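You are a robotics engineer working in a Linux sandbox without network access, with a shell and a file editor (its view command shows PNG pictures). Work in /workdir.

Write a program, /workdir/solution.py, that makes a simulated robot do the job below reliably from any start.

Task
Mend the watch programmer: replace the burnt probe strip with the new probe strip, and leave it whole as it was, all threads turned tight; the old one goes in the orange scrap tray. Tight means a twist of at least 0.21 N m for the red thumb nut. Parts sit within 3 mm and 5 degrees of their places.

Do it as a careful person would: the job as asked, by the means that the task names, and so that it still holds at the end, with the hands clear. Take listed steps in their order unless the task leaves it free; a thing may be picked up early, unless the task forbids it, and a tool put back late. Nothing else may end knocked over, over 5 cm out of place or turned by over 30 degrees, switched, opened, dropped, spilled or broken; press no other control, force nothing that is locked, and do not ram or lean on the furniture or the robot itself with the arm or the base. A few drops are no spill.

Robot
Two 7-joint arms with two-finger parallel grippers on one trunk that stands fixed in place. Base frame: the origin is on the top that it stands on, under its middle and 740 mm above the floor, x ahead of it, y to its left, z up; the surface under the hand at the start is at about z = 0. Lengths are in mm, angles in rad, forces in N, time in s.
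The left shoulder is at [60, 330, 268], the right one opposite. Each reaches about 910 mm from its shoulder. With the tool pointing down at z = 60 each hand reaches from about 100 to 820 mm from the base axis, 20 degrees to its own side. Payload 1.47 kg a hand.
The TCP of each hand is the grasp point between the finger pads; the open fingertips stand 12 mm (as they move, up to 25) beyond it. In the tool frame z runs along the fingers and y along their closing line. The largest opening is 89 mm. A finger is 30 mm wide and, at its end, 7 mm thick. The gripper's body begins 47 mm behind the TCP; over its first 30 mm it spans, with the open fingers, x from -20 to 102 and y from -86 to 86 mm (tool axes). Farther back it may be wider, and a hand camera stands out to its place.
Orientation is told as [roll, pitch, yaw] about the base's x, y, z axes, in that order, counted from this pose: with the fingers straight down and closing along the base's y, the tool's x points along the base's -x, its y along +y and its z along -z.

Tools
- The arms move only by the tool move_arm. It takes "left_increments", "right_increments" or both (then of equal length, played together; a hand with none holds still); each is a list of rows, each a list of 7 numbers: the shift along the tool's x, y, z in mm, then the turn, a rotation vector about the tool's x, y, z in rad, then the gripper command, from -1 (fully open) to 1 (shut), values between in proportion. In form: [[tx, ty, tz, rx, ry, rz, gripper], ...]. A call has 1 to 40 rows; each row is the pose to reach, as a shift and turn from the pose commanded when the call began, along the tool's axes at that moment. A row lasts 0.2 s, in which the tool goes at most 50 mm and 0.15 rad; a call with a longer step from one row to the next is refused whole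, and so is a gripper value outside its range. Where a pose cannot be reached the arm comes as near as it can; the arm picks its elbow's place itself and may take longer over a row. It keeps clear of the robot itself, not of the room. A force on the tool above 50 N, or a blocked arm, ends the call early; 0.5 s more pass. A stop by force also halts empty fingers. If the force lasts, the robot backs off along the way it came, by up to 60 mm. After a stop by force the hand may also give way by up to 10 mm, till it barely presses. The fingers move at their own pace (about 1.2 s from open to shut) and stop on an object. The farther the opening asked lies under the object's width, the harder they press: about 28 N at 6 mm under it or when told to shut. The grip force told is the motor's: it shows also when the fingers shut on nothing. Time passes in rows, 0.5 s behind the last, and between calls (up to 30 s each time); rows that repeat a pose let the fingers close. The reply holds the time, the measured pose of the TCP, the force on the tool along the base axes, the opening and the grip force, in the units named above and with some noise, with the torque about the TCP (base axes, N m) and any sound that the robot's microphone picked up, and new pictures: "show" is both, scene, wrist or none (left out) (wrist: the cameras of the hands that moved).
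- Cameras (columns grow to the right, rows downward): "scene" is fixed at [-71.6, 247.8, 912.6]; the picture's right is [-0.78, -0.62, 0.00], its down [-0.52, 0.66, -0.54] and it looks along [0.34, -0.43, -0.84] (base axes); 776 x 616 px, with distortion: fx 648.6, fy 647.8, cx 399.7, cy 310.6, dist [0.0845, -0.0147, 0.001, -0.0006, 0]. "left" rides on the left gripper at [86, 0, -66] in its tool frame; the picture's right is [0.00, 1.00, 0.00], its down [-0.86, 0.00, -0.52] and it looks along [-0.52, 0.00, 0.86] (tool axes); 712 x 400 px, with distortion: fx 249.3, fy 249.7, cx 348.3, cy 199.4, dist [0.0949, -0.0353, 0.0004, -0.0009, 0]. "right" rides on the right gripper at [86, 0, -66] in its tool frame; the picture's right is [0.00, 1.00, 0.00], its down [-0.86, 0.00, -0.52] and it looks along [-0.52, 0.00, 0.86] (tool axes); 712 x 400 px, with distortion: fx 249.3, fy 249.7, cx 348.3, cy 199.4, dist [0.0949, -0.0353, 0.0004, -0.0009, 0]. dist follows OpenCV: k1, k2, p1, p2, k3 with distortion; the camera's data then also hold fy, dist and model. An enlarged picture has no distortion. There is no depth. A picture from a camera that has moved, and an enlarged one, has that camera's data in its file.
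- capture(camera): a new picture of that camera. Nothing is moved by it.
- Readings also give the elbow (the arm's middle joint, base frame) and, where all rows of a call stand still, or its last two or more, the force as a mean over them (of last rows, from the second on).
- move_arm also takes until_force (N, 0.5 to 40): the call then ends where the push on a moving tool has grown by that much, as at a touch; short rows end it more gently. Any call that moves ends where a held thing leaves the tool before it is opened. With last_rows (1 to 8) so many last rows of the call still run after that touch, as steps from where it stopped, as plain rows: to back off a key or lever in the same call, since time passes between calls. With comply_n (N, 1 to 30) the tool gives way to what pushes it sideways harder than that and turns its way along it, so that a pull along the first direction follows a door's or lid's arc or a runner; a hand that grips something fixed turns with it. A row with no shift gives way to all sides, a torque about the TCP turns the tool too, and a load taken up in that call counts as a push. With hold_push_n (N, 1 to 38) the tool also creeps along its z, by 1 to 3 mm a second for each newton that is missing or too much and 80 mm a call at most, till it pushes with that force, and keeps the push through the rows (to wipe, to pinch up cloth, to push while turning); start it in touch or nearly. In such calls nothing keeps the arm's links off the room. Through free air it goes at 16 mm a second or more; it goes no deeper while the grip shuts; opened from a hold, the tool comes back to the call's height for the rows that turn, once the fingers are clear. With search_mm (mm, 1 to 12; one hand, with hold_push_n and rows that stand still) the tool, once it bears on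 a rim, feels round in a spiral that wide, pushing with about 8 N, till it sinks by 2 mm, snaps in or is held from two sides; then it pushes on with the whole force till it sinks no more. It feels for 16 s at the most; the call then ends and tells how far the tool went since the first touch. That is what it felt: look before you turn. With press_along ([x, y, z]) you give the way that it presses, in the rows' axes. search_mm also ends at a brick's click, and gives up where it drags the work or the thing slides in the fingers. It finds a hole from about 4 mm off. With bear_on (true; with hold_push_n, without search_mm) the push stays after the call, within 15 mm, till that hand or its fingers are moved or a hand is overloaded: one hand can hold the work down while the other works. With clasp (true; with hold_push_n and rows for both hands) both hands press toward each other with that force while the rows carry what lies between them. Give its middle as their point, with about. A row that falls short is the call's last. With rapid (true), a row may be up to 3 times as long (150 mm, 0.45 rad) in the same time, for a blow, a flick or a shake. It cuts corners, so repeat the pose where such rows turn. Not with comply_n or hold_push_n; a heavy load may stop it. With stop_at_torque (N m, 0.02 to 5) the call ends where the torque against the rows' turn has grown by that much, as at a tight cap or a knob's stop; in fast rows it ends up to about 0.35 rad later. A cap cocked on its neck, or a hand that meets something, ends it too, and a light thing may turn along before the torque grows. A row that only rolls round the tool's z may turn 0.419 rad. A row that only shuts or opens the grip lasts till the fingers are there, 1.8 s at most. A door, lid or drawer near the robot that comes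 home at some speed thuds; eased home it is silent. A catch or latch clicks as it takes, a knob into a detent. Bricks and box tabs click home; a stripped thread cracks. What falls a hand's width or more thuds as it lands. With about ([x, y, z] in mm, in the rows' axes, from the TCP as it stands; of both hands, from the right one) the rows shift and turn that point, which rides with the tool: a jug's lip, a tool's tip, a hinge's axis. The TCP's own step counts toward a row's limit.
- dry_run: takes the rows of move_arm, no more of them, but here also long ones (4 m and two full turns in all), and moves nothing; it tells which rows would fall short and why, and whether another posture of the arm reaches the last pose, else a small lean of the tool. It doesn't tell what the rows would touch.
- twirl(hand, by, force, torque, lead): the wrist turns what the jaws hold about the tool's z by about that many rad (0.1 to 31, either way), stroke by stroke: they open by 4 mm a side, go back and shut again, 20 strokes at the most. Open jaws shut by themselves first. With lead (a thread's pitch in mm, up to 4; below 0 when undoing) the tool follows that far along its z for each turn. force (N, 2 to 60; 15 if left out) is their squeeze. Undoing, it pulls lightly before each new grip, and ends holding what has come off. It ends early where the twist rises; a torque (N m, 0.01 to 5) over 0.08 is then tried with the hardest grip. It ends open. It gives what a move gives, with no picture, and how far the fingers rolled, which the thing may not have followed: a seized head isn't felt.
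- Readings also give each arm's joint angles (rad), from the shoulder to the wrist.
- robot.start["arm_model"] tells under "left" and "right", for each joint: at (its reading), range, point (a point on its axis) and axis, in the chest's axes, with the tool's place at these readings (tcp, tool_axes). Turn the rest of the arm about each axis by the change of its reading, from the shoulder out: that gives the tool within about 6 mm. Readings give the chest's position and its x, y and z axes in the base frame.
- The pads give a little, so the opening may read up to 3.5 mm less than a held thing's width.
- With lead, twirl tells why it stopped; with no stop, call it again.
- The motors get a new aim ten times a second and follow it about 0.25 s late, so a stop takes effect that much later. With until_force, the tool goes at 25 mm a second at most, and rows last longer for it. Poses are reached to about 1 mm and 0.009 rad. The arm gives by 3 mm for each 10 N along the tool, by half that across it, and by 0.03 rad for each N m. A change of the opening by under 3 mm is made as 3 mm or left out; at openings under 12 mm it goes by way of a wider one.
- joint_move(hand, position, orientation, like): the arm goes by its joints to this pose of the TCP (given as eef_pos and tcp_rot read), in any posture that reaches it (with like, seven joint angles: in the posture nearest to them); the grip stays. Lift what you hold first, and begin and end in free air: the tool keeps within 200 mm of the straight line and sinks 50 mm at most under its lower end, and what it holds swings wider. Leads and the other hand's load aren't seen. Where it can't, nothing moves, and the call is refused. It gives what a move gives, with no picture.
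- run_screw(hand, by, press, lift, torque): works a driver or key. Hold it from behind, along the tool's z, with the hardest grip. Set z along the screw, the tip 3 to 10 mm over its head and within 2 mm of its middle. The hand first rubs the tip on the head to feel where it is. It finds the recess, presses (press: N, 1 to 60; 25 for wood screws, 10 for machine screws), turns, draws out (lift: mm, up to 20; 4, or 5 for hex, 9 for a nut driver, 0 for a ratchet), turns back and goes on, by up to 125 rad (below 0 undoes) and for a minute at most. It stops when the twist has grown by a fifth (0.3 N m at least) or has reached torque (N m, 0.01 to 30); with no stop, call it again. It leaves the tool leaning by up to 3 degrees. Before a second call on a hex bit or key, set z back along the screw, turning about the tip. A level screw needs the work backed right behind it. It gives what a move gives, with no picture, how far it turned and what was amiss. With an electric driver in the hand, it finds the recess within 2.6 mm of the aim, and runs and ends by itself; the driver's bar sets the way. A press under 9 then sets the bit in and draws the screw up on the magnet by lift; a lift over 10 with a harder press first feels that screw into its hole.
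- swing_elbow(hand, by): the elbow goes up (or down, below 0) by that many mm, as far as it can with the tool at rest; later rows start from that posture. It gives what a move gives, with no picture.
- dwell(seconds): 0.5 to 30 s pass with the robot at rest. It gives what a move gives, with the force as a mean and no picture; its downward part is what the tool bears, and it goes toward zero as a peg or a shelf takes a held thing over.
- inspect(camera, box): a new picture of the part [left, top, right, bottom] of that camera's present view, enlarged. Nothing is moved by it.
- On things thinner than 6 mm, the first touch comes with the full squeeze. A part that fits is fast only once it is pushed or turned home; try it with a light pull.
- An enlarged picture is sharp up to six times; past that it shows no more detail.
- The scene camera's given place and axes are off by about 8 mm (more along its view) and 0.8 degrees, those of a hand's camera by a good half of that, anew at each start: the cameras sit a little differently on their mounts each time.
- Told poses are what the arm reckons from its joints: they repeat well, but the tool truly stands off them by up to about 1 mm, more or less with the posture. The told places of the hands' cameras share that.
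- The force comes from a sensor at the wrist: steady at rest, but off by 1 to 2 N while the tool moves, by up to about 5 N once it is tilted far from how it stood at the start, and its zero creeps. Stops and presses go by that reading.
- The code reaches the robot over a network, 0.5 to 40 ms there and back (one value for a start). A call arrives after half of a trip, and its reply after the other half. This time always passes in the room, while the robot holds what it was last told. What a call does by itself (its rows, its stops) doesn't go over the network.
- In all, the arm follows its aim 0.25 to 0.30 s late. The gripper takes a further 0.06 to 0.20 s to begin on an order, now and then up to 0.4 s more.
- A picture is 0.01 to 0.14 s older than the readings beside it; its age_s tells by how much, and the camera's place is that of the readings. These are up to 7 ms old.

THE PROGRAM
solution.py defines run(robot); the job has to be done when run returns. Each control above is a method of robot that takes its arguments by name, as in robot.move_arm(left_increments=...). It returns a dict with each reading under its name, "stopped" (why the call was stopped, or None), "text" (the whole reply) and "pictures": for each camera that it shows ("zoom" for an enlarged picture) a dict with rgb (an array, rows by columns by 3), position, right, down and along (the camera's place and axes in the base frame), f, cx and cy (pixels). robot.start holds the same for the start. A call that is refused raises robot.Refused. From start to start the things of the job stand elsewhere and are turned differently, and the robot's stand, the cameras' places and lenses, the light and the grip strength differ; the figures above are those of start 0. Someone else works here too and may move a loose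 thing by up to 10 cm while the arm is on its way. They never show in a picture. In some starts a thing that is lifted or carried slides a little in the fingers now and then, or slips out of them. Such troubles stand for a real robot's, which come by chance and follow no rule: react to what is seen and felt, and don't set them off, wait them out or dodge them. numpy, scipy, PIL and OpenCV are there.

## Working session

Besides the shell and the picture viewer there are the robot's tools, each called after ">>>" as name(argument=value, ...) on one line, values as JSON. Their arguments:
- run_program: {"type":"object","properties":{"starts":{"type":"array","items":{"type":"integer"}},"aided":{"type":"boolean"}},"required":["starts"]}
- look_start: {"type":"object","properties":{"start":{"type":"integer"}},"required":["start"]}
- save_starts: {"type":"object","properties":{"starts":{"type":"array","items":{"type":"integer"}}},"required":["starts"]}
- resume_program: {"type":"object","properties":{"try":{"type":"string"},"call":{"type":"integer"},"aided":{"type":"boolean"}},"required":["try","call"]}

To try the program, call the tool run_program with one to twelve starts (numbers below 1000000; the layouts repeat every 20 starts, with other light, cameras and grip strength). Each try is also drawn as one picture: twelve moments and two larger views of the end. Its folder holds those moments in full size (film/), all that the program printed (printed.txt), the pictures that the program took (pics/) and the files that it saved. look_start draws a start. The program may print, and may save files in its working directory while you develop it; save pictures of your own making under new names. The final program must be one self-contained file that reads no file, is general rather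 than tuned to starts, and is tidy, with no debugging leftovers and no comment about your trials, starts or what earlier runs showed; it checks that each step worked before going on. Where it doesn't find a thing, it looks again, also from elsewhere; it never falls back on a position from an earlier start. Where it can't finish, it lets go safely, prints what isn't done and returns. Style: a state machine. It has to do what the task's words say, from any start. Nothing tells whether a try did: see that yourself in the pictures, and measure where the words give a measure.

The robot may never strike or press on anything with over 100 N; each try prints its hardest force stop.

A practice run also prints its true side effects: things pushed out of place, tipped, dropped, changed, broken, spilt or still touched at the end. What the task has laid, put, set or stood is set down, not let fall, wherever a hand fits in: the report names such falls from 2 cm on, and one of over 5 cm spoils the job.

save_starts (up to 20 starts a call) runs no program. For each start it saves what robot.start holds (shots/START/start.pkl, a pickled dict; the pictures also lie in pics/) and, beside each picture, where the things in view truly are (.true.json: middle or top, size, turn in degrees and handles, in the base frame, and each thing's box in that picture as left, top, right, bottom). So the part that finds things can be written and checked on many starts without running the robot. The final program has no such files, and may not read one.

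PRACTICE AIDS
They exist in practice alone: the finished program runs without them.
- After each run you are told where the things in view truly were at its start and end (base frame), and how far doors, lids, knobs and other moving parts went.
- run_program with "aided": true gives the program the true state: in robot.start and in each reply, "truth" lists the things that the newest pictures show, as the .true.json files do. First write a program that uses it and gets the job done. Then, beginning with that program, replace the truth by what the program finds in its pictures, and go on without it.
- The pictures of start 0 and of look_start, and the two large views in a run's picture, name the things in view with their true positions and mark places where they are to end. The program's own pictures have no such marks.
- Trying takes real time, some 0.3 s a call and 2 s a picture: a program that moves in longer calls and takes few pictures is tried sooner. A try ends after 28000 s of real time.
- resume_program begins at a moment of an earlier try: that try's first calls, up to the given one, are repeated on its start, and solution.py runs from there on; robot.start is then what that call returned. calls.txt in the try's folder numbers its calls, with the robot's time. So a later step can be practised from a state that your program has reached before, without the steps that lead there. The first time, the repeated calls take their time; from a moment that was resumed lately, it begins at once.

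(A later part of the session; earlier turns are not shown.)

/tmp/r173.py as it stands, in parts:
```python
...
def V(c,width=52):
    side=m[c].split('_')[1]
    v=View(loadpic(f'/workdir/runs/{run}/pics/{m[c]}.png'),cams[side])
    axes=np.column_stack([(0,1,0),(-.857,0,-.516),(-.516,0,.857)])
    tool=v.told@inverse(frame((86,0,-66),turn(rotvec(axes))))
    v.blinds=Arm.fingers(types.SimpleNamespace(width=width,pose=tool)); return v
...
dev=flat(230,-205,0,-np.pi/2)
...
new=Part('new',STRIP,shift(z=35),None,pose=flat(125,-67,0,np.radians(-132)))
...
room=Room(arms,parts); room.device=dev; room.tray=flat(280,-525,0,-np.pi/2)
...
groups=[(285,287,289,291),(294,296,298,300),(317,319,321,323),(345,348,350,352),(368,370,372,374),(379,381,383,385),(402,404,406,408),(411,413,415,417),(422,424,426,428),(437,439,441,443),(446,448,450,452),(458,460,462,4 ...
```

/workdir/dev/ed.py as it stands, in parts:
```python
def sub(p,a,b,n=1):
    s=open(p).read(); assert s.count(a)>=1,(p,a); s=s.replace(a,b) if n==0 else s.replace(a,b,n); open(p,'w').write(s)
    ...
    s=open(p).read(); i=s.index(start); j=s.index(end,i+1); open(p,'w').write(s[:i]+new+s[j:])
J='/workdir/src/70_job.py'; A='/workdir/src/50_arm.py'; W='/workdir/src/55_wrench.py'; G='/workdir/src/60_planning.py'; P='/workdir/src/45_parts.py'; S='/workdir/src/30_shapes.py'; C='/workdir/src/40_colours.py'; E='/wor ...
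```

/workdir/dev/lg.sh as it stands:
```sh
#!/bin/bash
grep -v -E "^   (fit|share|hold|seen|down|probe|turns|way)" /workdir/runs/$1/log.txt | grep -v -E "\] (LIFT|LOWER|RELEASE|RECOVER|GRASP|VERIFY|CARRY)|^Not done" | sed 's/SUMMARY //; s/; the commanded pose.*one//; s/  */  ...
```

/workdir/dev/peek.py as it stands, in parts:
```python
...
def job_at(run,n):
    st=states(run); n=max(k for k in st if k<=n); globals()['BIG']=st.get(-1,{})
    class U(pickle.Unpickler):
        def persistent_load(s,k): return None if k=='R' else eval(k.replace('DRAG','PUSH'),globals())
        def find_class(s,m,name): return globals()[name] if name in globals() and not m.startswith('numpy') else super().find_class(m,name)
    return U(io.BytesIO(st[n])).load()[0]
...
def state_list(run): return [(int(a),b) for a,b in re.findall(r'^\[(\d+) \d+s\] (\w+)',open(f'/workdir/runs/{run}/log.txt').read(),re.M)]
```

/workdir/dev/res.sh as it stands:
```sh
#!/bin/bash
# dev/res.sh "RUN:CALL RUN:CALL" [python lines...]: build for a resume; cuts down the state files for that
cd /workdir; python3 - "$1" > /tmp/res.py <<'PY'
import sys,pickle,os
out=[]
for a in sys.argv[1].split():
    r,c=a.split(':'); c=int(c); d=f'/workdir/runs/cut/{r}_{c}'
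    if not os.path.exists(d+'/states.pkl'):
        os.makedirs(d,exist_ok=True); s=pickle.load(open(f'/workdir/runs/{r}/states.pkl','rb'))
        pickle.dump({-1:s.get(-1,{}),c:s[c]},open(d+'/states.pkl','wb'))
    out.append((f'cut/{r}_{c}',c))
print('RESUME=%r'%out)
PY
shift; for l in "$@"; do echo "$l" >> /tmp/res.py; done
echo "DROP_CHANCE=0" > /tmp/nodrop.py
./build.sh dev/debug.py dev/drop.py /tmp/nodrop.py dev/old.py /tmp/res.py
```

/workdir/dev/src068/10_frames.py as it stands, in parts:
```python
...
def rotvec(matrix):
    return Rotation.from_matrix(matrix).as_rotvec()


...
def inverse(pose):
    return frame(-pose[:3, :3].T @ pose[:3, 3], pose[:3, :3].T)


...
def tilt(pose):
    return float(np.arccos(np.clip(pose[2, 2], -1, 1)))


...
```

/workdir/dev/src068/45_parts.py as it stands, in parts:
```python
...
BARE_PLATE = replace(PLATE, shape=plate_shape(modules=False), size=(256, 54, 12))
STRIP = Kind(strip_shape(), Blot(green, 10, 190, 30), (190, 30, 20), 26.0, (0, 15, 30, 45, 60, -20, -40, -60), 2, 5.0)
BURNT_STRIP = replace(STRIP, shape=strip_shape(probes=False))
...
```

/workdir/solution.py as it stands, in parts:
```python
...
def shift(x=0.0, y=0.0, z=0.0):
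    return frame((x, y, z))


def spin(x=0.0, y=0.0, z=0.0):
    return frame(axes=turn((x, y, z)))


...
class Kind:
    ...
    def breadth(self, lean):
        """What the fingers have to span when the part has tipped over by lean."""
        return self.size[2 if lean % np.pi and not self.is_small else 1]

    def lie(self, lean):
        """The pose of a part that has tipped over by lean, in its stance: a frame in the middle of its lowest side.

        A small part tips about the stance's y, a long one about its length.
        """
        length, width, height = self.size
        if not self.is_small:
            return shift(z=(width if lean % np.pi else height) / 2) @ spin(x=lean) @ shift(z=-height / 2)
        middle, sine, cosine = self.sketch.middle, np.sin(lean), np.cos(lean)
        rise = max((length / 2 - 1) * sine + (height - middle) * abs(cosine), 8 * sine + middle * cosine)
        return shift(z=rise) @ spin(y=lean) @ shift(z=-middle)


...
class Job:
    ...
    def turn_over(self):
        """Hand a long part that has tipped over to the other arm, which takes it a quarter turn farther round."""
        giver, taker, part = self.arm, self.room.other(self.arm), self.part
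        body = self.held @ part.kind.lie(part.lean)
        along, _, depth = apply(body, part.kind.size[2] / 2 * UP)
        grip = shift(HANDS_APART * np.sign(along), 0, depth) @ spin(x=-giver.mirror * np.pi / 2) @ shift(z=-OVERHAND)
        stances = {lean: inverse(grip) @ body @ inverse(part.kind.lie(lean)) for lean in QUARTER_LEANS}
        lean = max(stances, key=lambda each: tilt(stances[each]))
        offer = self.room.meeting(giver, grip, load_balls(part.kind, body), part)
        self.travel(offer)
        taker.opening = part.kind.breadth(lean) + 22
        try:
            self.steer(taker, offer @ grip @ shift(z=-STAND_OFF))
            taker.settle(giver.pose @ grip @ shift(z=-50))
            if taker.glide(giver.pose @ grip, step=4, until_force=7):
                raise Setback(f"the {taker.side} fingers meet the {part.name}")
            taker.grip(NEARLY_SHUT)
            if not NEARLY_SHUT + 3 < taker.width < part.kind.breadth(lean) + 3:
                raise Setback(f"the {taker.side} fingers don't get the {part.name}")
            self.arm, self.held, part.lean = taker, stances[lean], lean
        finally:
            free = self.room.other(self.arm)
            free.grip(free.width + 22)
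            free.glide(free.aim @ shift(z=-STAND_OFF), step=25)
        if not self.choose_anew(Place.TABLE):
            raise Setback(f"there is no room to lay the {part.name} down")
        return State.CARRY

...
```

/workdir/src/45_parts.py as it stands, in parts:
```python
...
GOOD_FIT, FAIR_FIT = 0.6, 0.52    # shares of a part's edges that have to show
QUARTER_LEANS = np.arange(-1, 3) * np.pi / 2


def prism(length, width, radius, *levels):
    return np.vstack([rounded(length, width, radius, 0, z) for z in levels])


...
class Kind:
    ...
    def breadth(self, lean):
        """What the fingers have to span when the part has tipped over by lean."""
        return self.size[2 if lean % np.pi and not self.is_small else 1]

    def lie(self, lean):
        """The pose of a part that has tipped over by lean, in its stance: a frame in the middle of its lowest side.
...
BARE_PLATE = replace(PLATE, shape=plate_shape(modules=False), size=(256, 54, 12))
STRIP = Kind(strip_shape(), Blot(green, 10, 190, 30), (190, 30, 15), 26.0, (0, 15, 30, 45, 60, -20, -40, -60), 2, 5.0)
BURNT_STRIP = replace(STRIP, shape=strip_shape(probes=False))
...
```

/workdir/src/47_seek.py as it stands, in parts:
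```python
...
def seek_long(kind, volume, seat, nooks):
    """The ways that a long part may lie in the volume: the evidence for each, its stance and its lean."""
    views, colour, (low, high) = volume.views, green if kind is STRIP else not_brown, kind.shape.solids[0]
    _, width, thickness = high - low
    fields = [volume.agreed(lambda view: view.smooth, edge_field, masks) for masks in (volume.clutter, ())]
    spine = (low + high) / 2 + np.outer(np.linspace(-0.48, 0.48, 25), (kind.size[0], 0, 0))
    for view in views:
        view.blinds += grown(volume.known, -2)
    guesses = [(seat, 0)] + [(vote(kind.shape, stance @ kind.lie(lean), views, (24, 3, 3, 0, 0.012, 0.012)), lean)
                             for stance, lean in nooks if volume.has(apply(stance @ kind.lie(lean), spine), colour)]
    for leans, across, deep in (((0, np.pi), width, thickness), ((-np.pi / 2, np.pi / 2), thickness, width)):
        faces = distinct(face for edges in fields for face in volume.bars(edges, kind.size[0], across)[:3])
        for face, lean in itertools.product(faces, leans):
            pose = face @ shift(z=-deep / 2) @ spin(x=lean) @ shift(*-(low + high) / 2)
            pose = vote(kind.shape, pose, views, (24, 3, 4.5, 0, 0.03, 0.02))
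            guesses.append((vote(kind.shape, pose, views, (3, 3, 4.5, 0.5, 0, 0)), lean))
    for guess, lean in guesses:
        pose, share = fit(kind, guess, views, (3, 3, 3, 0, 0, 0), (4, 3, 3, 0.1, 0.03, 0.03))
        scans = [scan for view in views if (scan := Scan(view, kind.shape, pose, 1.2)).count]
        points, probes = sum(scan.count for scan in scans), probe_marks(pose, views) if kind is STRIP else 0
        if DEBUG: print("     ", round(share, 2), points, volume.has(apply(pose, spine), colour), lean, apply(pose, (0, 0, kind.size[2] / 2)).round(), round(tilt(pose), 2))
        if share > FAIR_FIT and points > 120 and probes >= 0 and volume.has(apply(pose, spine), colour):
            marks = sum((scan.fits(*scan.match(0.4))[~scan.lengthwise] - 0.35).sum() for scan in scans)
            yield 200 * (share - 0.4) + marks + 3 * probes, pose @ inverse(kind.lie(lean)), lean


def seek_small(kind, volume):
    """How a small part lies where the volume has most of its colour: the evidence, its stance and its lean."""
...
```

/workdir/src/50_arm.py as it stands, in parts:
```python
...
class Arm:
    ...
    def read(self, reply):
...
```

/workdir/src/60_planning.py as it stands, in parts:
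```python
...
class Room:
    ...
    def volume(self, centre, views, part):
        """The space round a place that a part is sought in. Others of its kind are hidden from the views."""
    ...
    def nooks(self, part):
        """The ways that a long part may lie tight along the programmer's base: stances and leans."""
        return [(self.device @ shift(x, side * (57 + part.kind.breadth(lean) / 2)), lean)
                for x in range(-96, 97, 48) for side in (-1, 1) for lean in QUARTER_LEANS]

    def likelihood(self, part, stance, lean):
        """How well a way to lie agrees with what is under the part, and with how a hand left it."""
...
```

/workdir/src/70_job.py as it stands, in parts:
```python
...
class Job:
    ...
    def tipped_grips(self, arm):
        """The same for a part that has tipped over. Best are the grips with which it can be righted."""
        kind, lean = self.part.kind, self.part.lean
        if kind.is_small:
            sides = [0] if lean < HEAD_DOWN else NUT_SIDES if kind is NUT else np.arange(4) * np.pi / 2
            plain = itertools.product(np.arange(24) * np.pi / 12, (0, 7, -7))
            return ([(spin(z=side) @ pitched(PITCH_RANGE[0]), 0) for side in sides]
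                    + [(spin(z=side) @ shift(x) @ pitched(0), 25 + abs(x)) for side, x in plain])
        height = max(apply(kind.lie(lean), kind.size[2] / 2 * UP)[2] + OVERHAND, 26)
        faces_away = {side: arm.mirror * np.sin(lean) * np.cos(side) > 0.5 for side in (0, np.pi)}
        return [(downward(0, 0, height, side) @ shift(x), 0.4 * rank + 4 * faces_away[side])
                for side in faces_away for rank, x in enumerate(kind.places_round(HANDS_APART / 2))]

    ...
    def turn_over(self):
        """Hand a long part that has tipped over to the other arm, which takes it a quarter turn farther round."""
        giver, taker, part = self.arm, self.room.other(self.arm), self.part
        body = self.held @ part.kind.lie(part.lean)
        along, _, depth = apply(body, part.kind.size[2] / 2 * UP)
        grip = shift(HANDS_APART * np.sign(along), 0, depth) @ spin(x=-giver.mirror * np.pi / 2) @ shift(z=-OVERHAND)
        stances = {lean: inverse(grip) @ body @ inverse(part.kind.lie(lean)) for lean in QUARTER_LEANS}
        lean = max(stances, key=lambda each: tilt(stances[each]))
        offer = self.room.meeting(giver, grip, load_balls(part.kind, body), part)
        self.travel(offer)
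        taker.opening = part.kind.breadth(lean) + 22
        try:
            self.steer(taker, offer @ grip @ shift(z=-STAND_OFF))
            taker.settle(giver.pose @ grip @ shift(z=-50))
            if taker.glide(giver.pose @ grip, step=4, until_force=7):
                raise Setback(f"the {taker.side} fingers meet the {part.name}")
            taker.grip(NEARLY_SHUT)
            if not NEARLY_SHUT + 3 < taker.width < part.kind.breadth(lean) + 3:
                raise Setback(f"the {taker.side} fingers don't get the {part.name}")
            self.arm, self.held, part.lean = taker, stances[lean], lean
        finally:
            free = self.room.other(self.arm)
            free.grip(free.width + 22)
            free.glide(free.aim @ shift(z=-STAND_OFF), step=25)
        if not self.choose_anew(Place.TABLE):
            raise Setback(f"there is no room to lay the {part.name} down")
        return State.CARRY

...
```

View /workdir/runs/073_start173/film.png

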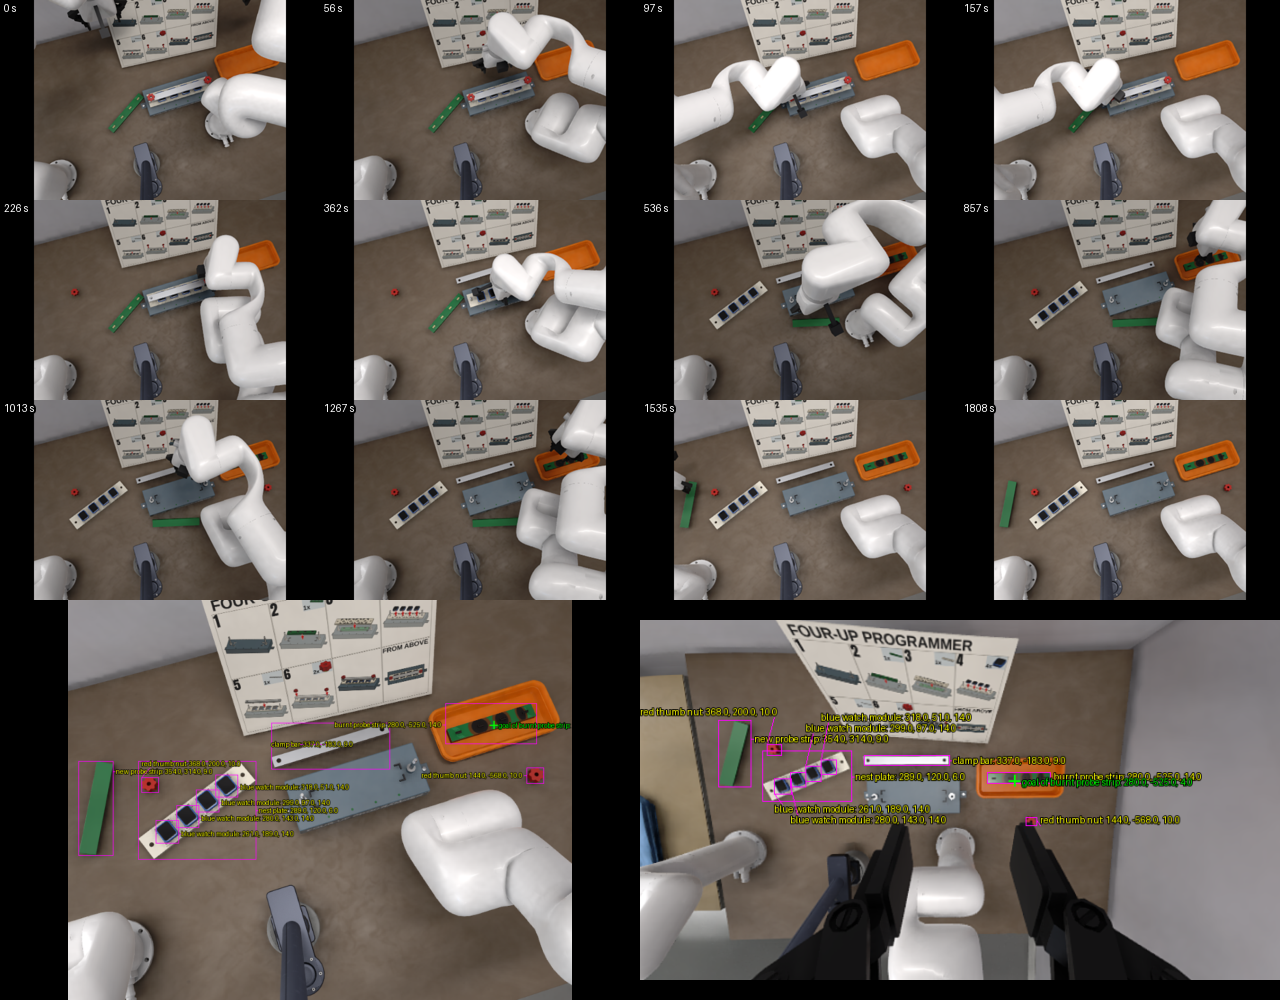

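```bash
cd /workdir; grep -n "OVERHAND =\|HANDS_APART\b.*=\|STAND_OFF.*=" src/*.py | head; grep -n "def likelihood" -A22 src/60_planning.py; grep -n "def nooks" -A22 src/60_planning.py; cat dev/ed.py
cat > /tmp/e1.py <<'E'
exec(open('/workdir/dev/ed.py').read())
K='/workdir/src/47_seek.py'; PP='/workdir/src/45_parts.py'
sub(PP,'(190, 30, 15), 26.0','(190, 30, 20), 26.0')
sub(PP,'QUARTER_LEANS = np.arange(-1, 3) * np.pi / 2\n','QUARTER_LEANS = np.arange(-1, 3) * np.pi / 2\nON_PROBES = (np.pi - 0.49, np.pi + 0.49)    # the leans of a strip that rests on its probes and one edge\n')
sub(K,'''    for leans, across, deep in (((0, np.pi), width, thickness), ((-np.pi / 2, np.pi / 2), thickness, width)):
''','''    broadside = (0, np.pi) + ON_PROBES * (kind in (STRIP, BURNT_STRIP))
    for leans, across, deep in ((broadside, width, thickness), ((-np.pi / 2, np.pi / 2), thickness, width)):
''')
sub(K,'pose @ inverse(kind.lie(lean)), lean\n\n\ndef seek_small','pose @ inverse(kind.lie(lean)), np.pi if lean in ON_PROBES else lean\n\n\ndef seek_small')
E
python3 /tmp/e1.py
cat > /tmp/t173.py <<'E'
exec(open('/tmp/r173.py').read())
DEBUG=len(sys.argv)>1
import time
for g in groups[:3] if DEBUG else groups:
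    views=[V(c) for c in g]; t=time.time()
    vol=room.volume(new.pose,views,new)
    ways=sorted(seek_long(STRIP,vol,dev@new.seat,room.nooks(new)),key=lambda w:-w[0]*room.likelihood(new,*w[1:]))
    print(g,'%.0fs'%(time.time()-t),[(round(w[0]),round(room.likelihood(new,*w[1:]),2),w[1][:3,3].round(),round(tilt(w[1]),2),round(w[2],1)) for w in ways[:2]],flush=True)
E
python3 /tmp/t173.py
```

```text
src/60_planning.py:10:HANDS_APART, STAND_OFF = 80.0, 120.0    # in a hand-over: along the part, and before they meet
src/60_planning.py:11:OVERHAND = 18.0                         # how far the TCP is from the middle of a long part that has tipped over
src/70_job.py:581:        grip = shift(HANDS_APART * np.sign(along), 0, depth) @ spin(x=-giver.mirror * np.pi / 2) @ shift(z=-OVERHAND)
src/70_job.py:599:            free.glide(free.aim @ shift(z=-STAND_OFF), step=25)
154:    def likelihood(self, part, stance, lean):
155-        """How well a way to lie agrees with what is under the part, and with how a hand left it."""
156-        feet = apply(stance, part.kind.underside)
157-        on_base = is_within(feet * (1, 1, 0) + UP, [(self.device, (-134, -50, 0), (134, 50, 35))])
158-        gaps = feet[:, 2] - 35 * on_base
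159-        sunk, is_afloat = ramp(-gaps.min() - 0.3 * np.ptp(feet[:, 2]), 1.5, 4), gaps.min() > 6 and not on_base.any()
160-        change = inverse(part.pose @ part.kind.lie(part.lean)) @ stance @ part.kind.lie(lean)
161-        is_as_left = part.place is not Place.TABLE and tilt(change) < 0.6 and np.linalg.norm(change[:3, 3]) < 14
162-        return (1.6 if is_as_left else 0.8 if lean else 1.0) * (1 - 0.7 * sunk) * (0.6 if is_afloat else 1.0)
163-
164-    def is_by_wall(self, arm):
165-        return clearance(shift(*arm.base)[None], POINT, self.walls).item() < UPPER_ARM + 110
166-
167-    def cramp(self, arm, poses):
168-        """How near the elbow comes to a wall, or the hand to the other shoulder: from 0 for clear to 1 for touching.
169-
170-        With the hand close to the arm's base, the elbow has to stand aside.
171-        """
172-        from_wall = clearance(arm.elbow(poses), POINT, self.walls) - 130 * ramp(leeway(arm, poses), 40, 10)
173-        from_shoulder = np.linalg.norm((poses @ shift(z=-90))[:, :3, 3] - np.r_[self.other(arm).base, SHOULDER], axis=1)
174-        return np.maximum(ramp(from_wall, 160, 115), ramp(from_shoulder, 220, 195))
175-
176-    def strain(self, arm, poses, opening, obstacles):
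149:    def nooks(self, part):
150-        """The ways that a long part may lie tight along the programmer's base: stances and leans."""
151-        return [(self.device @ shift(x, side * (57 + part.kind.breadth(lean) / 2)), lean)
152-                for x in range(-96, 97, 48) for side in (-1, 1) for lean in QUARTER_LEANS]
153-
154-    def likelihood(self, part, stance, lean):
155-        """How well a way to lie agrees with what is under the part, and with how a hand left it."""
156-        feet = apply(stance, part.kind.underside)
157-        on_base = is_within(feet * (1, 1, 0) + UP, [(self.device, (-134, -50, 0), (134, 50, 35))])
158-        gaps = feet[:, 2] - 35 * on_base
159-        sunk, is_afloat = ramp(-gaps.min() - 0.3 * np.ptp(feet[:, 2]), 1.5, 4), gaps.min() > 6 and not on_base.any()
160-        change = inverse(part.pose @ part.kind.lie(part.lean)) @ stance @ part.kind.lie(lean)
161-        is_as_left = part.place is not Place.TABLE and tilt(change) < 0.6 and np.linalg.norm(change[:3, 3]) < 14
162-        return (1.6 if is_as_left else 0.8 if lean else 1.0) * (1 - 0.7 * sunk) * (0.6 if is_afloat else 1.0)
163-
164-    def is_by_wall(self, arm):
165-        return clearance(shift(*arm.base)[None], POINT, self.walls).item() < UPPER_ARM + 110
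166-
167-    def cramp(self, arm, poses):
168-        """How near the elbow comes to a wall, or the hand to the other shoulder: from 0 for clear to 1 for touching.
169-
170-        With the hand close to the arm's base, the elbow has to stand aside.
171-        """
def sub(p,a,b,n=1):
    s=open(p).read(); assert s.count(a)>=1,(p,a); s=s.replace(a,b) if n==0 else s.replace(a,b,n); open(p,'w').write(s)
def between(p,start,end,new):
    s=open(p).read(); i=s.index(start); j=s.index(end,i+1); open(p,'w').write(s[:i]+new+s[j:])
J='/workdir/src/70_job.py'; A='/workdir/src/50_arm.py'; W='/workdir/src/55_wrench.py'; G='/workdir/src/60_planning.py'; P='/workdir/src/45_parts.py'; S='/workdir/src/30_shapes.py'; C='/workdir/src/40_colours.py'; E='/workdir/src/20_edges.py'; F='/workdir/src/10_frames.py'; H='/workdir/src/00_header.py'; D='/workdir/dev/debug.py'
(285, 287, 289, 291) 26s [(97, np.float64(0.24), array([121., -76.,  -5.]), 0.01, 3.1)]
(294, 296, 298, 300) 26s [(120, np.float64(0.24), array([120., -78.,  -6.]), 0.01, 3.1), (81, np.float64(0.24), array([119., -77.,  -7.]), 0.04, 3.1)]
(317, 319, 321, 323) 26s [(110, np.float64(0.24), array([121., -76.,  -5.]), 0.0, 3.1), (35, np.float64(0.24), array([121., -76.,  -3.]), 0.06, 3.1)]
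(345, 348, 350, 352) 25s [(150, np.float64(0.24), array([121., -76.,  -5.]), 0.01, 3.1), (131, np.float64(0.24), array([121., -76.,  -5.]), 0.02, 3.1)]
(368, 370, 372, 374) 26s [(144, np.float64(0.24), array([125., -68.,  -6.]), 0.01, 3.1), (91, np.float64(0.24), array([126., -68.,  -6.]), 0.02, 3.1)]
(379, 381, 383, 385) 25s [(135, np.float64(0.24), array([127., -69.,  -5.]), 0.0, 3.1), (81, np.float64(0.24), array([127., -67.,  -7.]), 0.05, 3.1)]
(402, 404, 406, 408) 24s [(128, np.float64(0.24), array([126., -67.,  -5.]), 0.0, 3.1)]
(411, 413, 415, 417) 24s [(117, np.float64(0.24), array([126., -69.,  -6.]), 0.0, 3.1), (88, np.float64(0.24), array([124., -68., -10.]), 0.06, 3.1)]
(422, 424, 426, 428) 24s []
(437, 439, 441, 443) 25s [(107, np.float64(0.24), array([127., -67.,  -5.]), 0.01, 3.1), (36, np.float64(0.24), array([128., -66., -10.]), 0.1, 3.1)]
(446, 448, 450, 452) 25s [(125, np.float64(0.24), array([126., -69.,  -5.]), 0.0, 3.1), (83, np.float64(0.24), array([124., -68., -11.]), 0.08, 3.1)]
(458, 460, 462, 464) 25s [(88, np.float64(0.24), array([126., -67.,  -5.]), 0.01, 3.1), (47, np.float64(0.24), array([128., -67.,  -9.]), 0.08, 3.1)]
(539, 541, 543, 545) 25s [(111, np.float64(0.24), array([125., -67.,  -6.]), 0.01, 3.1)]
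```

```bash
cd /workdir; cat > /tmp/e2.py <<'E'
exec(open('/workdir/dev/ed.py').read())
sub(P,"return shift(z=(width if lean % np.pi else height) / 2) @ spin(x=lean) @ shift(z=-height / 2)","return shift(z=(width if abs(np.sin(lean)) > 0.9 else height) / 2) @ spin(x=lean) @ shift(z=-height / 2)")
sub(J,"taker.width < part.kind.breadth(lean) + 3:","taker.width < part.kind.breadth(lean) + 8:")
E
python3 /tmp/e2.py; python3 dev/lint.py; dev/res.sh "060_start153:262" "$(cat dev/fix173.py)"; wc -l solution.py
```

```text
2730 solution.py
```

>>> resume_program(try="072_start173", call=223, aided=true)

```text
start 173: the program ran to its end; ended at 2028 s after 676 calls; force stops 0; side effects: none; picture: runs/074_start173/film.png
truly, at the start (base frame, mm): new probe strip middle [222.0, 23.0, 10.0], turned 123.0 degrees; nest plate middle [230.0, -205.0, 53.0], turned -90.0 degrees; clamp bar middle [230.0, -205.0, 75.0], turned -90.0 degrees; blue watch module middle [230.0, -130.0, 60.0], turned -90.0 degrees; blue watch module middle [230.0, -180.0, 60.0], turned -90.0 degrees; blue watch module middle [230.0, -230.0, 60.0], turned -90.0 degrees; blue watch module middle [230.0, -280.0, 60.0], turned -90.0 degrees; red thumb nut middle [230.0, -90.0, 93.0], turned -90.0 degrees; red thumb nut middle [230.0, -320.0, 93.0], turned -90.0 degrees; orange scrap tray top [280.0, -525.0, 4.0], turned -90.0 degrees; orange scrap tray middle [280.0, -525.0, 17.0], turned -90.0 degrees; leaflet middle [497.0, -229.0, 133.0], turned -94.0 degrees
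truly, at the end (base frame, mm): nest plate middle [230.0, -204.0, 53.0], turned -90.0 degrees; clamp bar middle [231.0, -204.0, 75.0], turned -90.0 degrees; blue watch module middle [230.0, -129.0, 60.0], turned -90.0 degrees; blue watch module middle [230.0, -179.0, 60.0], turned -90.0 degrees; blue watch module middle [230.0, -229.0, 60.0], turned -90.0 degrees; blue watch module middle [231.0, -279.0, 60.0], turned -90.0 degrees; red thumb nut middle [230.0, -90.0, 93.0], turned -117.0 degrees; red thumb nut middle [230.0, -320.0, 93.0], turned -159.0 degrees; burnt probe strip middle [280.0, -525.0, 14.0], turned -90.0 degrees; orange scrap tray top [280.0, -525.0, 4.0], turned -90.0 degrees
SUMMARY exam True TABLE lean 0.0 tilt 0.00 [464.  87.  10.] ([465.0, 87.0, 10.0], 0)
SUMMARY calls 938 clock 2028 MB 248 left []
```

```bash
cd /workdir; dev/lg.sh 074_start173 200 | head -90
```

```text
resumed cut/060_start153_262 262 miss 326.0
[264 0s] FIND 
exam True None lean 3.1 tilt 0.00 [ 123. -159. 10.] ([123.0, -159.0, 9.0], 152)
[283 508s] SIGHT new probe strip left tool [ 0. -0.] roll -0.4 -> TABLE [ 96. -136.] 68 roll -0.5
 !! 287 left hand out of reach, approached as far as the arm can: row 4 (row 4: the arm would meet the other arm; short by 11.0 mm and 0.0 rad)
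 !! 288 left hand out of reach, approached as far as the arm can: row 1 (row 1: the arm would meet the other arm; short by 11.0 mm and 0.0 rad)
Setback in SIGHT: the left arm falls short
[290 548s] FIND 
 !! 291 left hand out of reach, approached as far as the arm can: row 2 (row 2: the arm would meet the other arm; short by 33.0 mm and 0.035 rad)
exam True None lean 3.1 tilt 0.00 [ 123. -160. 10.] ([123.0, -159.0, 9.0], 152)
[296 559s] SIGHT new probe strip left tool [ 0. -0.] roll -0.4 -> TABLE [ 96. -136.] 68 roll -0.5
[297 585s] PICK_UP 
[305 594s] TURN_OVER 
 !! 306 stopped in row 7 (left hand): the held thing left the tool
Setback in TURN_OVER: it slipped out of the left hand
[308 598s] FIND 
 !! 309 left hand out of reach, approached as far as the arm can: row 11 (row 11: the arm would meet the other arm; short by 10.0 mm and 0.157 rad)
exam True None lean 3.1 tilt 0.00 [ 156. -133. 10.] ([157.0, -134.0, 9.0], 152)
[316 614s] MAKE_ROOM 
[316 614s] PUSH 
 !! 317 left hand out of reach, approached as far as the arm can: row 39 (row 39: the arm would meet the other arm; short by 1.0 mm and 0.087 rad)
 !! 318 left hand out of reach, approached as far as the arm can: row 1 (row 1: the arm would meet the other arm; short by 1.0 mm and 0.105 rad)
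Setback in PUSH: the left arm falls short
[321 658s] FIND 
exam True None lean 3.1 tilt 0.00 [ 156. -135. 10.] ([157.0, -134.0, 9.0], 152)
[330 681s] MAKE_ROOM 
[330 681s] PUSH 
[344 736s] FIND 
exam True None lean 3.1 tilt 0.00 [ 158. -119. 10.] ([158.0, -118.0, 9.0], 152)
[353 758s] MAKE_ROOM 
[353 758s] PUSH 
[366 808s] FIND 
exam True None lean 3.1 tilt 0.00 [ 157. -112. 10.] ([157.0, -113.0, 9.0], 152)
[374 829s] MAKE_ROOM 
[374 829s] PUSH 
 !! 379 left hand would fall short: row 1, 2 (row 1: the arm would meet the other arm; short by 60.0 mm and 0.227 rad; another posture of the arm reaches the last pose)
Setback in PUSH: the left arm would fall short
[381 869s] FIND 
exam True None lean 3.1 tilt 0.00 [ 157. -111. 10.] ([157.0, -113.0, 9.0], 152)
[389 884s] MAKE_ROOM 
[389 884s] PUSH 
[403 938s] FIND 
exam True None lean 3.1 tilt 0.00 [157. -86. 10.] ([157.0, -85.0, 9.0], 152)
[411 959s] SIGHT new probe strip right tool [60. 0.] roll 0.3 -> TABLE [128. -72.] 68 roll -0.1
[412 994s] PICK_UP 
[420 1002s] TURN_OVER 
[439 1045s] FIND 
exam True None lean 3.1 tilt 0.00 [375. 335. 10.] ([375.0, 335.0, 9.0], 152)
[448 1062s] SIGHT new probe strip left tool [-40. 0.] roll -0.7 -> TABLE [368. 328.] 135 roll -0.7
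[450 1093s] PICK_UP 
[458 1102s] TURN_OVER 
[477 1144s] FIND 
exam True None lean 3.1 tilt 0.00 [456. 164. 10.] ([457.0, 165.0, 9.0], 152)
[488 1166s] SIGHT new probe strip left tool [-40. 0.] roll -1.5 -> TABLE [368. 328.] 135 roll -0.7
[490 1199s] PICK_UP 
[498 1208s] TURN_OVER 
[517 1249s] FIND 
exam True None lean 3.1 tilt 0.00 [456. 162. 10.] ([456.0, 164.0, 9.0], 152)
[528 1271s] SIGHT new probe strip left tool [-40. 0.] roll -1.5 -> TABLE [368. 328.] 135 roll -0.7
[530 1306s] PICK_UP 
[538 1314s] TURN_OVER 
[555 1353s] FIND 
exam True None lean 1.6 tilt 0.00 [446. 165. 15.] ([446.0, 166.0, 15.0], 90)
[566 1376s] SIGHT new probe strip left tool [40. 0.] roll 1.5 -> TABLE [448. 168.] 68 roll 1.5
[567 1403s] PICK_UP 
[575 1413s] TURN_OVER 
[594 1453s] FIND 
exam True TABLE lean 0.0 tilt 0.00 [464. 87. 10.] ([465.0, 87.0, 10.0], 0)
[605 1476s] COUNT 
 nest 0.68 [ 0.2 -1.22 -0.34] [ 0.02 -0.03 -0.01]
 nest 0.65 [ 0.69 -0.62 -0.02] [0.04 0. 0.01]
 nest 0.61 [ 0.28 -0.38 0.08] [ 0.04 -0.01 0.03]
 nest 0.72 [ 1.53 0.14 -0.58] [0.02 0. 0.02]
[614 1523s] SIGHT new probe strip right tool [0. 0.] roll -1.2 -> SEAT [ 231. -204.] 90 roll 0.9
[632 1551s] ENTER 
 ends [-0.16 0.23]
 off [[79.7, 0.3, 0.0], [-80.3, -0.4, -0.8]]
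Done: new probe strip in its seat.
[643 1562s] SIGHT nest plate right tool [0. 0.] roll 0.9 -> SEAT [ 231. -204.] -90 roll 0.9
[658 1582s] ENTER 
[662 1589s] CENTRE 
 centre [ 0.33 -0.36] -0.8436343205060481
 neck -6.5
 ends [0.23 0.27]
 off [[-113.1, -0.3, 0.4], [112.9, 0.7, 0.4]]
Done: nest plate in its seat.
[680 1610s] SIGHT clamp bar right tool [0. 0.] roll 1.1 -> SEAT [ 231. -204.] -90 roll 0.9
[695 1624s] ENTER 
[699 1631s] CENTRE 
 centre [ 0.71 -0.06] -5.20599209879391
```

View /workdir/runs/074_start173/film.png

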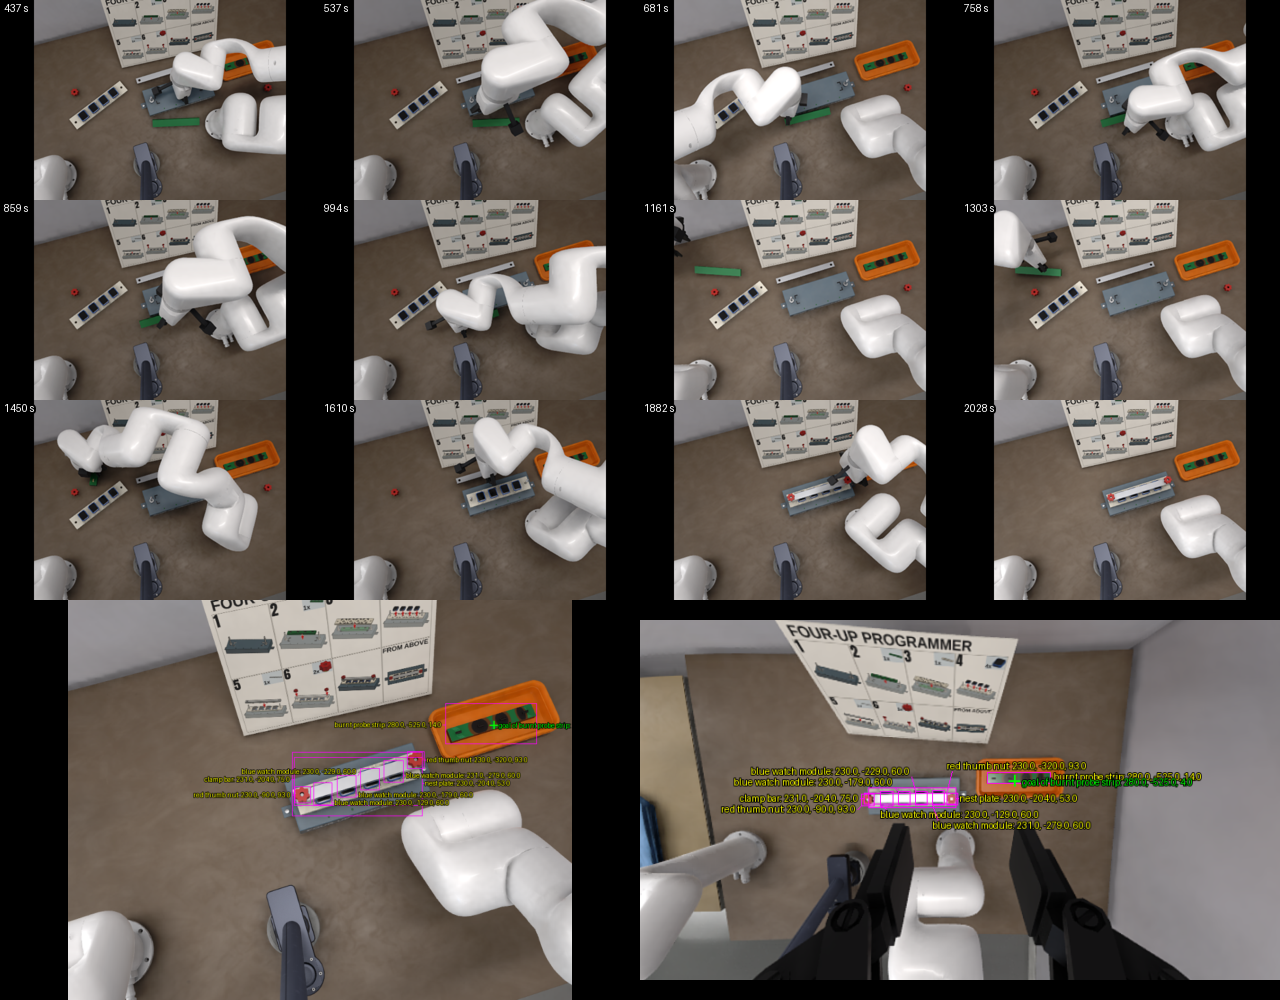

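```bash
cd /workdir; awk '/^\[412 /,/^\[605 /' runs/074_start173/log.txt | grep -v "fit \|way " | cut -c1-200; python3 - <<'E'
exec(open('/workdir/dev/peek.py').read())
run='074_start173'
for c,s in state_list(run):
    if 400<c<600 and s in ('TURN_OVER','CARRY','LOWER','RELEASE'):
        j=job_at(run,c); print(c,s,j.arm.side,[round(a.width,1) for a in j.arms],round(j.part.lean,2),j.held[:3,3].round(1),rotvec(j.held[:3,:3]).round(2))
E
```

```text
[412 994s] PICK_UP  
[419 1001s] LIFT  
   hold d [0. 0. 0.] [0 0 0] | true-est [-0.   1.2  0.7] span 32 est tilt 1
[420 1002s] TURN_OVER  
[429 1023s] CARRY  
   hold d [0. 0. 0.] [0 0 0] | true-est [-0.  -2.6 -3.4] span 37 est tilt 3
[433 1035s] LOWER  
   down [0.3 0.2 0.7] [-0.4  0.  -0.8] [ 0.02 -0.05  0.  ]
[437 1041s] RELEASE  
[439 1045s] FIND  
SUMMARY exam True None lean 3.1 tilt 0.00 [375. 335.  10.] ([375.0, 335.0, 9.0], 152)
[448 1062s] SIGHT new probe strip left tool [-40.   0.] roll -0.7 -> TABLE [368. 328.] 135 roll -0.7
[450 1093s] PICK_UP  
[457 1100s] LIFT  
   hold d [0. 0. 0.] [0 0 0] | true-est [-0.3 -1.9  0.8] span 32 est tilt 3
[458 1102s] TURN_OVER  
[468 1125s] CARRY  
   hold d [0. 0. 0.] [0 0 0] | true-est [-0.   1.9 -3.5] span 36 est tilt 5
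[471 1135s] LOWER  
   down [0.1 1.1 0.9] [-0.3 -0.5  0.7] [ 0.1  -0.05  0.  ]
[475 1141s] RELEASE  
[477 1144s] FIND  
SUMMARY exam True None lean 3.1 tilt 0.00 [456. 164.  10.] ([457.0, 165.0, 9.0], 152)
[488 1166s] SIGHT new probe strip left tool [-40.   0.] roll -1.5 -> TABLE [368. 328.] 135 roll -0.7
[490 1199s] PICK_UP  
[497 1206s] LIFT  
   hold d [0. 0. 0.] [0 0 0] | true-est [-1.9 -1.5  1. ] span 32 est tilt 3
[498 1208s] TURN_OVER  
[508 1230s] CARRY  
   hold d [0. 0. 0.] [0 0 0] | true-est [-1.9  2.3 -2.8] span 36 est tilt 5
[511 1240s] LOWER  
   down [-0.5  0.4  1.6] [-0.2 -0.1  0.6] [ 0.02 -0.05  0.  ]
[515 1246s] RELEASE  
[517 1249s] FIND  
SUMMARY exam True None lean 3.1 tilt 0.00 [456. 162.  10.] ([456.0, 164.0, 9.0], 152)
[528 1271s] SIGHT new probe strip left tool [-40.   0.] roll -1.5 -> TABLE [368. 328.] 135 roll -0.7
[530 1306s] PICK_UP  
[537 1313s] LIFT  
   hold d [0. 0. 0.] [0 0 0] | true-est [-0.8 -2.3  1.3] span 32 est tilt 0
[538 1314s] TURN_OVER  
[546 1335s] CARRY  
   hold d [0. 0. 0.] [0 0 0] | true-est [-1.2  2.2  0.1] span 40 est tilt 0
[549 1345s] LOWER  
   down [ 0.2 -0.6  6.7] [-0.4 -0.1  0.1] [ 0.09 -0.12 -0.01]
[553 1350s] RELEASE  
[555 1353s] FIND  
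SUMMARY exam True None lean 1.6 tilt 0.00 [446. 165.  15.] ([446.0, 166.0, 15.0], 90)
[566 1376s] SIGHT new probe strip left tool [40.  0.] roll 1.5 -> TABLE [448. 168.] 68 roll 1.5
[567 1403s] PICK_UP  
[574 1411s] LIFT  
   hold d [0. 0. 0.] [0 0 0] | true-est [ 2.1 -0.3 -4.7] span 30 est tilt 0
[575 1413s] TURN_OVER  
[585 1435s] CARRY  
   hold d [0. 0. 0.] [0 0 0] | true-est [1.4 0.3 0.4] span 22 est tilt 4
[588 1444s] LOWER  
   down [-0.6 -0.1  1.3] [ 0.1 -0.7  0.2] [ 0.14  0.   -0.01]
[592 1450s] RELEASE  
[594 1453s] FIND  
SUMMARY exam True TABLE lean 0.0 tilt 0.00 [464.  87.  10.] ([465.0, 87.0, 10.0], 0)
[605 1476s] COUNT  
420 TURN_OVER right [52.0, 31.6] 3.14 [-59.9   0.3  28.8] [ 3.14 -0.   -0.01]
429 CARRY left [22.0, 53.2] -1.57 [20.   0.  33.3] [ 3.14  0.01 -0.  ]
433 LOWER left [22.0, 53.2] -1.57 [20.   0.  33.3] [ 3.14  0.01 -0.  ]
437 RELEASE left [22.0, 53.2] -1.57 [20.   0.  33.3] [ 3.14  0.01 -0.  ]
458 TURN_OVER left [31.6, 53.2] 3.14 [-39.8   0.3  27.5] [-0.    3.14  0.  ]
468 CARRY right [53.2, 22.4] -1.57 [40.3 -0.  32.7] [ 0.   -3.14 -0.  ]
471 LOWER right [53.2, 22.0] -1.57 [40.3 -0.  32.7] [ 0.   -3.14 -0.  ]
475 RELEASE right [53.2, 22.0] -1.57 [40.3 -0.  32.7] [ 0.   -3.14 -0.  ]
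498 TURN_OVER left [31.6, 42.0] 3.14 [-40.1  -0.   27.1] [-0.    3.13 -0.  ]
508 CARRY right [53.2, 21.6] -1.57 [40.  0. 33.] [ 0.01 -3.14  0.  ]
511 LOWER right [53.2, 20.4] -1.57 [40.  0. 33.] [ 0.01 -3.14  0.  ]
515 RELEASE right [53.2, 20.4] -1.57 [40.  0. 33.] [ 0.01 -3.14  0.  ]
538 TURN_OVER left [31.2, 41.6] 3.14 [-39.6   0.4  27.8] [0.01 3.13 0.01]
546 CARRY right [53.2, 20.8] -1.57 [40.3 -0.1 32.5] [-0.01  3.13  0.01]
549 LOWER right [53.2, 16.0] -1.57 [40.3 -0.1 32.5] [-0.01  3.13  0.01]
553 RELEASE right [53.2, 15.6] -1.57 [40.3 -0.1 32.5] [-0.01  3.13  0.01]
575 TURN_OVER left [19.6, 42.0] 1.57 [-40.4   0.1  33.4] [-3.14 -0.    0.01]
585 CARRY right [41.6, 30.0] 0.0 [39.6 -0.  27.9] [-3.14  0.01  0.  ]
588 LOWER right [41.6, 30.0] 0.0 [39.6 -0.  27.9] [-3.14  0.01  0.  ]
592 RELEASE right [41.6, 30.0] 0.0 [39.6 -0.  27.9] [-3.14  0.01  0.  ]
```

```bash
cd /workdir; grep -n "lean" src/60_planning.py | cut -c1-170; sed -n 398,402p runs/074_start173/calls.txt; cat > /tmp/e3.py <<'E'
exec(open('/workdir/dev/ed.py').read())
K='/workdir/src/47_seek.py'
sub(K,'pose @ inverse(kind.lie(lean)), np.pi if lean in ON_PROBES else lean','pose @ inverse(kind.lie(lean)), lean')
sub(P,"return self.size[2 if lean % np.pi and not self.is_small else 1]","return self.size[2 if is_on_edge(lean) and not self.is_small else 1]")
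sub(P,"(width if abs(np.sin(lean)) > 0.9 else height)","(width if is_on_edge(lean) else height)")
sub(P,"def prism(","def is_on_edge(lean):\n    return abs(np.sin(lean)) > 0.9\n\n\ndef prism(")
sub(J,"np.sin(lean) * np.cos(side) > 0.5","np.sin(lean) * np.cos(side) > 0.4")
sub(J,"body = self.held @ part.kind.lie(part.lean)\n        along","body = self.held @ part.kind.lie(np.pi if part.lean in ON_PROBES else part.lean)\n        along")
E
python3 /tmp/e3.py; python3 dev/lint.py; dev/res.sh "074_start173:439" 'STOP = lambda job, state: state is State.COUNT'
```

```text
30:    """The pose with the fingers down, above the low things, from which the tool swings over a leaning pose."""
36:    leans = [(0, 0)] + list(itertools.product((0.25, 0.5), np.arange(8) * np.pi / 4))
39:    for (lean, toward), roll, aside in itertools.product(leans, np.arange(4) * np.pi / 2, (0, 7, -7, 14, -14)):
40:        tip = spin(-lean * np.sin(toward), lean * np.cos(toward)) @ downward(0, 0, 0, roll)
44:            costs.append(4 * lean + abs(aside) / 4)
140:        bodies = [(each.pose @ each.kind.lie(each.lean), each.kind) for each in self.parts
150:        """The ways that a long part may lie tight along the programmer's base: stances and leans."""
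151:        return [(self.device @ shift(x, side * (57 + part.kind.breadth(lean) / 2)), lean)
152:                for x in range(-96, 97, 48) for side in (-1, 1) for lean in QUARTER_LEANS]
154:    def likelihood(self, part, stance, lean):
160:        change = inverse(part.pose @ part.kind.lie(part.lean)) @ stance @ part.kind.lie(lean)
162:        return (1.6 if is_as_left else 0.8 if lean else 1.0) * (1 - 0.7 * sunk) * (0.6 if is_afloat else 1.0)
241:        if part.kind.is_small and part.lean:
244:        elif part.needs_turning_over and part.lean % np.pi:    # with this grip, the next hand-over would turn it back
247:        elif not part.lean and abs(held[0, 3]) > 16:    # next time it is to be taken by its middle
261:        kind, stance, breadth = part.kind, part.pose, part.kind.breadth(part.lean)
398 1041.1 s move_arm
399 1042.3 s move_arm
400 1044.9 s move_arm
401 1046.5 s swing_elbow
402 1049.1 s move_arm
```

```bash
cd /workdir; sed -n 222,282p src/60_planning.py
```

```text
        return costs.min(), [*ways[costs.argmin()], goal]

    def parking(self, arm, part, held, start):
        """Poses of the part on bare table with room round it, and what each costs from the tool's start."""
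        places = self.chart.points[::4, ::4].reshape(-1, 3)
        places = places[(self.chart.at(self.bare, places) > 30) & (self.chart.at(self.inland, places) > 90)
                        & (np.linalg.norm(places - start[:3, 3], axis=1) < 480)]
        poses = np.repeat([spin(z=heading(self.device) + yaw) for yaw in np.arange(16) * np.pi / 8], len(places), 0)
        poses[:, :3, 3] = np.tile(places, (16, 1))
        load = load_balls(part.kind, frame())
        feet = np.einsum("nij,mj->nmi", poses[:, :3, :3], load[:, :3]) + poses[:, None, :3, 3]
        poses = poses[self.chart.at(self.bare, feet).min(1) > 14]
        obstacles = self.fixtures() + self.things(part) + [box for owner, box in self.taken if owner is not part]
        gaps = clearance(poses, load, obstacles)
        poses, gaps = poses[gaps > 26], gaps[gaps > 26]
        tools = poses @ inverse(held)
        way = np.linalg.norm(tools[:, :2, 3] - start[:2, 3], axis=1) + 80 * np.abs(arm.roll(tools) - arm.roll(start))
        behind = apply(inverse(self.leaflet), poses[:, :3, 3])[:, 1]
        cost = self.strain(arm, tools, part.opening, obstacles) + ramp(gaps, 50, 25) + 3 * ramp(behind, -60, 60)
        if part.kind.is_small and part.lean:
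            cost += np.abs(arm.roll(poses)) + sum(self.strain(arm, poses @ pitched(angle), part.opening, obstacles)
                                                  for angle in (PITCH_RANGE[0], 0))
        elif part.needs_turning_over and part.lean % np.pi:    # with this grip, the next hand-over would turn it back
            cost += np.minimum(self.strain(arm, tools @ spin(z=np.pi), part.opening, obstacles),
                               self.strain(self.other(arm), tools, part.opening, obstacles))
        elif not part.lean and abs(held[0, 3]) > 16:    # next time it is to be taken by its middle
            middles = [poses @ downward(0, 0, part.kind.grip_height, side) for side in (0, np.pi)]
            cost += np.min([self.strain(arm, each, part.opening, obstacles) for each in middles], 0)
        return poses, cost + way / 250

    def neighbours(self, part, within):
        """The loose parts that lie close by this one, the closest first."""
        feet = np.array([part.pose @ shift(*point) for point in part.kind.underside])
        gaps = {each: clearance(feet, POINT, [(each.pose, *each.kind.box, 0)]).min() for each in self.parts
                if each is not part and each.pose is not None and each.place in (Place.TABLE, None)}
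        return sorted((each for each in gaps if gaps[each] < within), key=gaps.get)

    def pushes(self, arm, part):
        """The ways to push a part into the open: what each costs, the tool's first and last pose, and the part's."""
        kind, stance, breadth = part.kind, part.pose, part.kind.breadth(part.lean)
        things, (hands, extras) = self.fixtures() + self.things(part, Place.TRAY), pushers()
        beside = [box for box in things if apply(box[0], box[2])[2] > stance[2, 3] + 4 or box[1][2] < 0]
        feet = np.array([stance @ shift(x, y * breadth / kind.size[1], 5) for x, y, _ in kind.underside])
        for direction in np.linspace(0, 2 * np.pi, 12 if kind.is_small else 4, endpoint=False):
            along, depth = heading(stance) + direction, breadth if abs(np.sin(direction)) > 0.7 else kind.size[0]
            starts = levelled(stance @ spin(z=direction) @ shift(-depth / 2 - 26), stance[2, 3]) @ hands
            shoves = np.array([shift(far * np.cos(along), far * np.sin(along)) for far in range(0, 200, 25)])
            gaps = np.array([np.minimum(clearance(shove @ feet, POINT, beside), 40) for shove in shoves])
            is_free = ((gaps.min(1) > min(gaps[0].min() - 3, 8))
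                       & (self.chart.at(self.inland, (shoves @ stance)[:, :3, 3]) > 20))
            costs = self.strain(arm, np.array([erect(start) for start in starts]), 0, things)
            for k, shove in enumerate(shoves):
                if k and not is_free[k - 1]:
                    break
                tools = shove @ starts
                costs = np.where(leeway(arm, tools) > 25, np.maximum(costs, self.strain(arm, tools, 0, things)), np.inf)
                best = (costs + extras).argmin()
                if k > 1 and np.isfinite(costs[best]):
                    cost = costs[best] + extras[best] + k / 2 - gaps[k - 1].mean() / 2
                    yield cost, starts[best], tools[best], shoves[k - 1] @ stance
```

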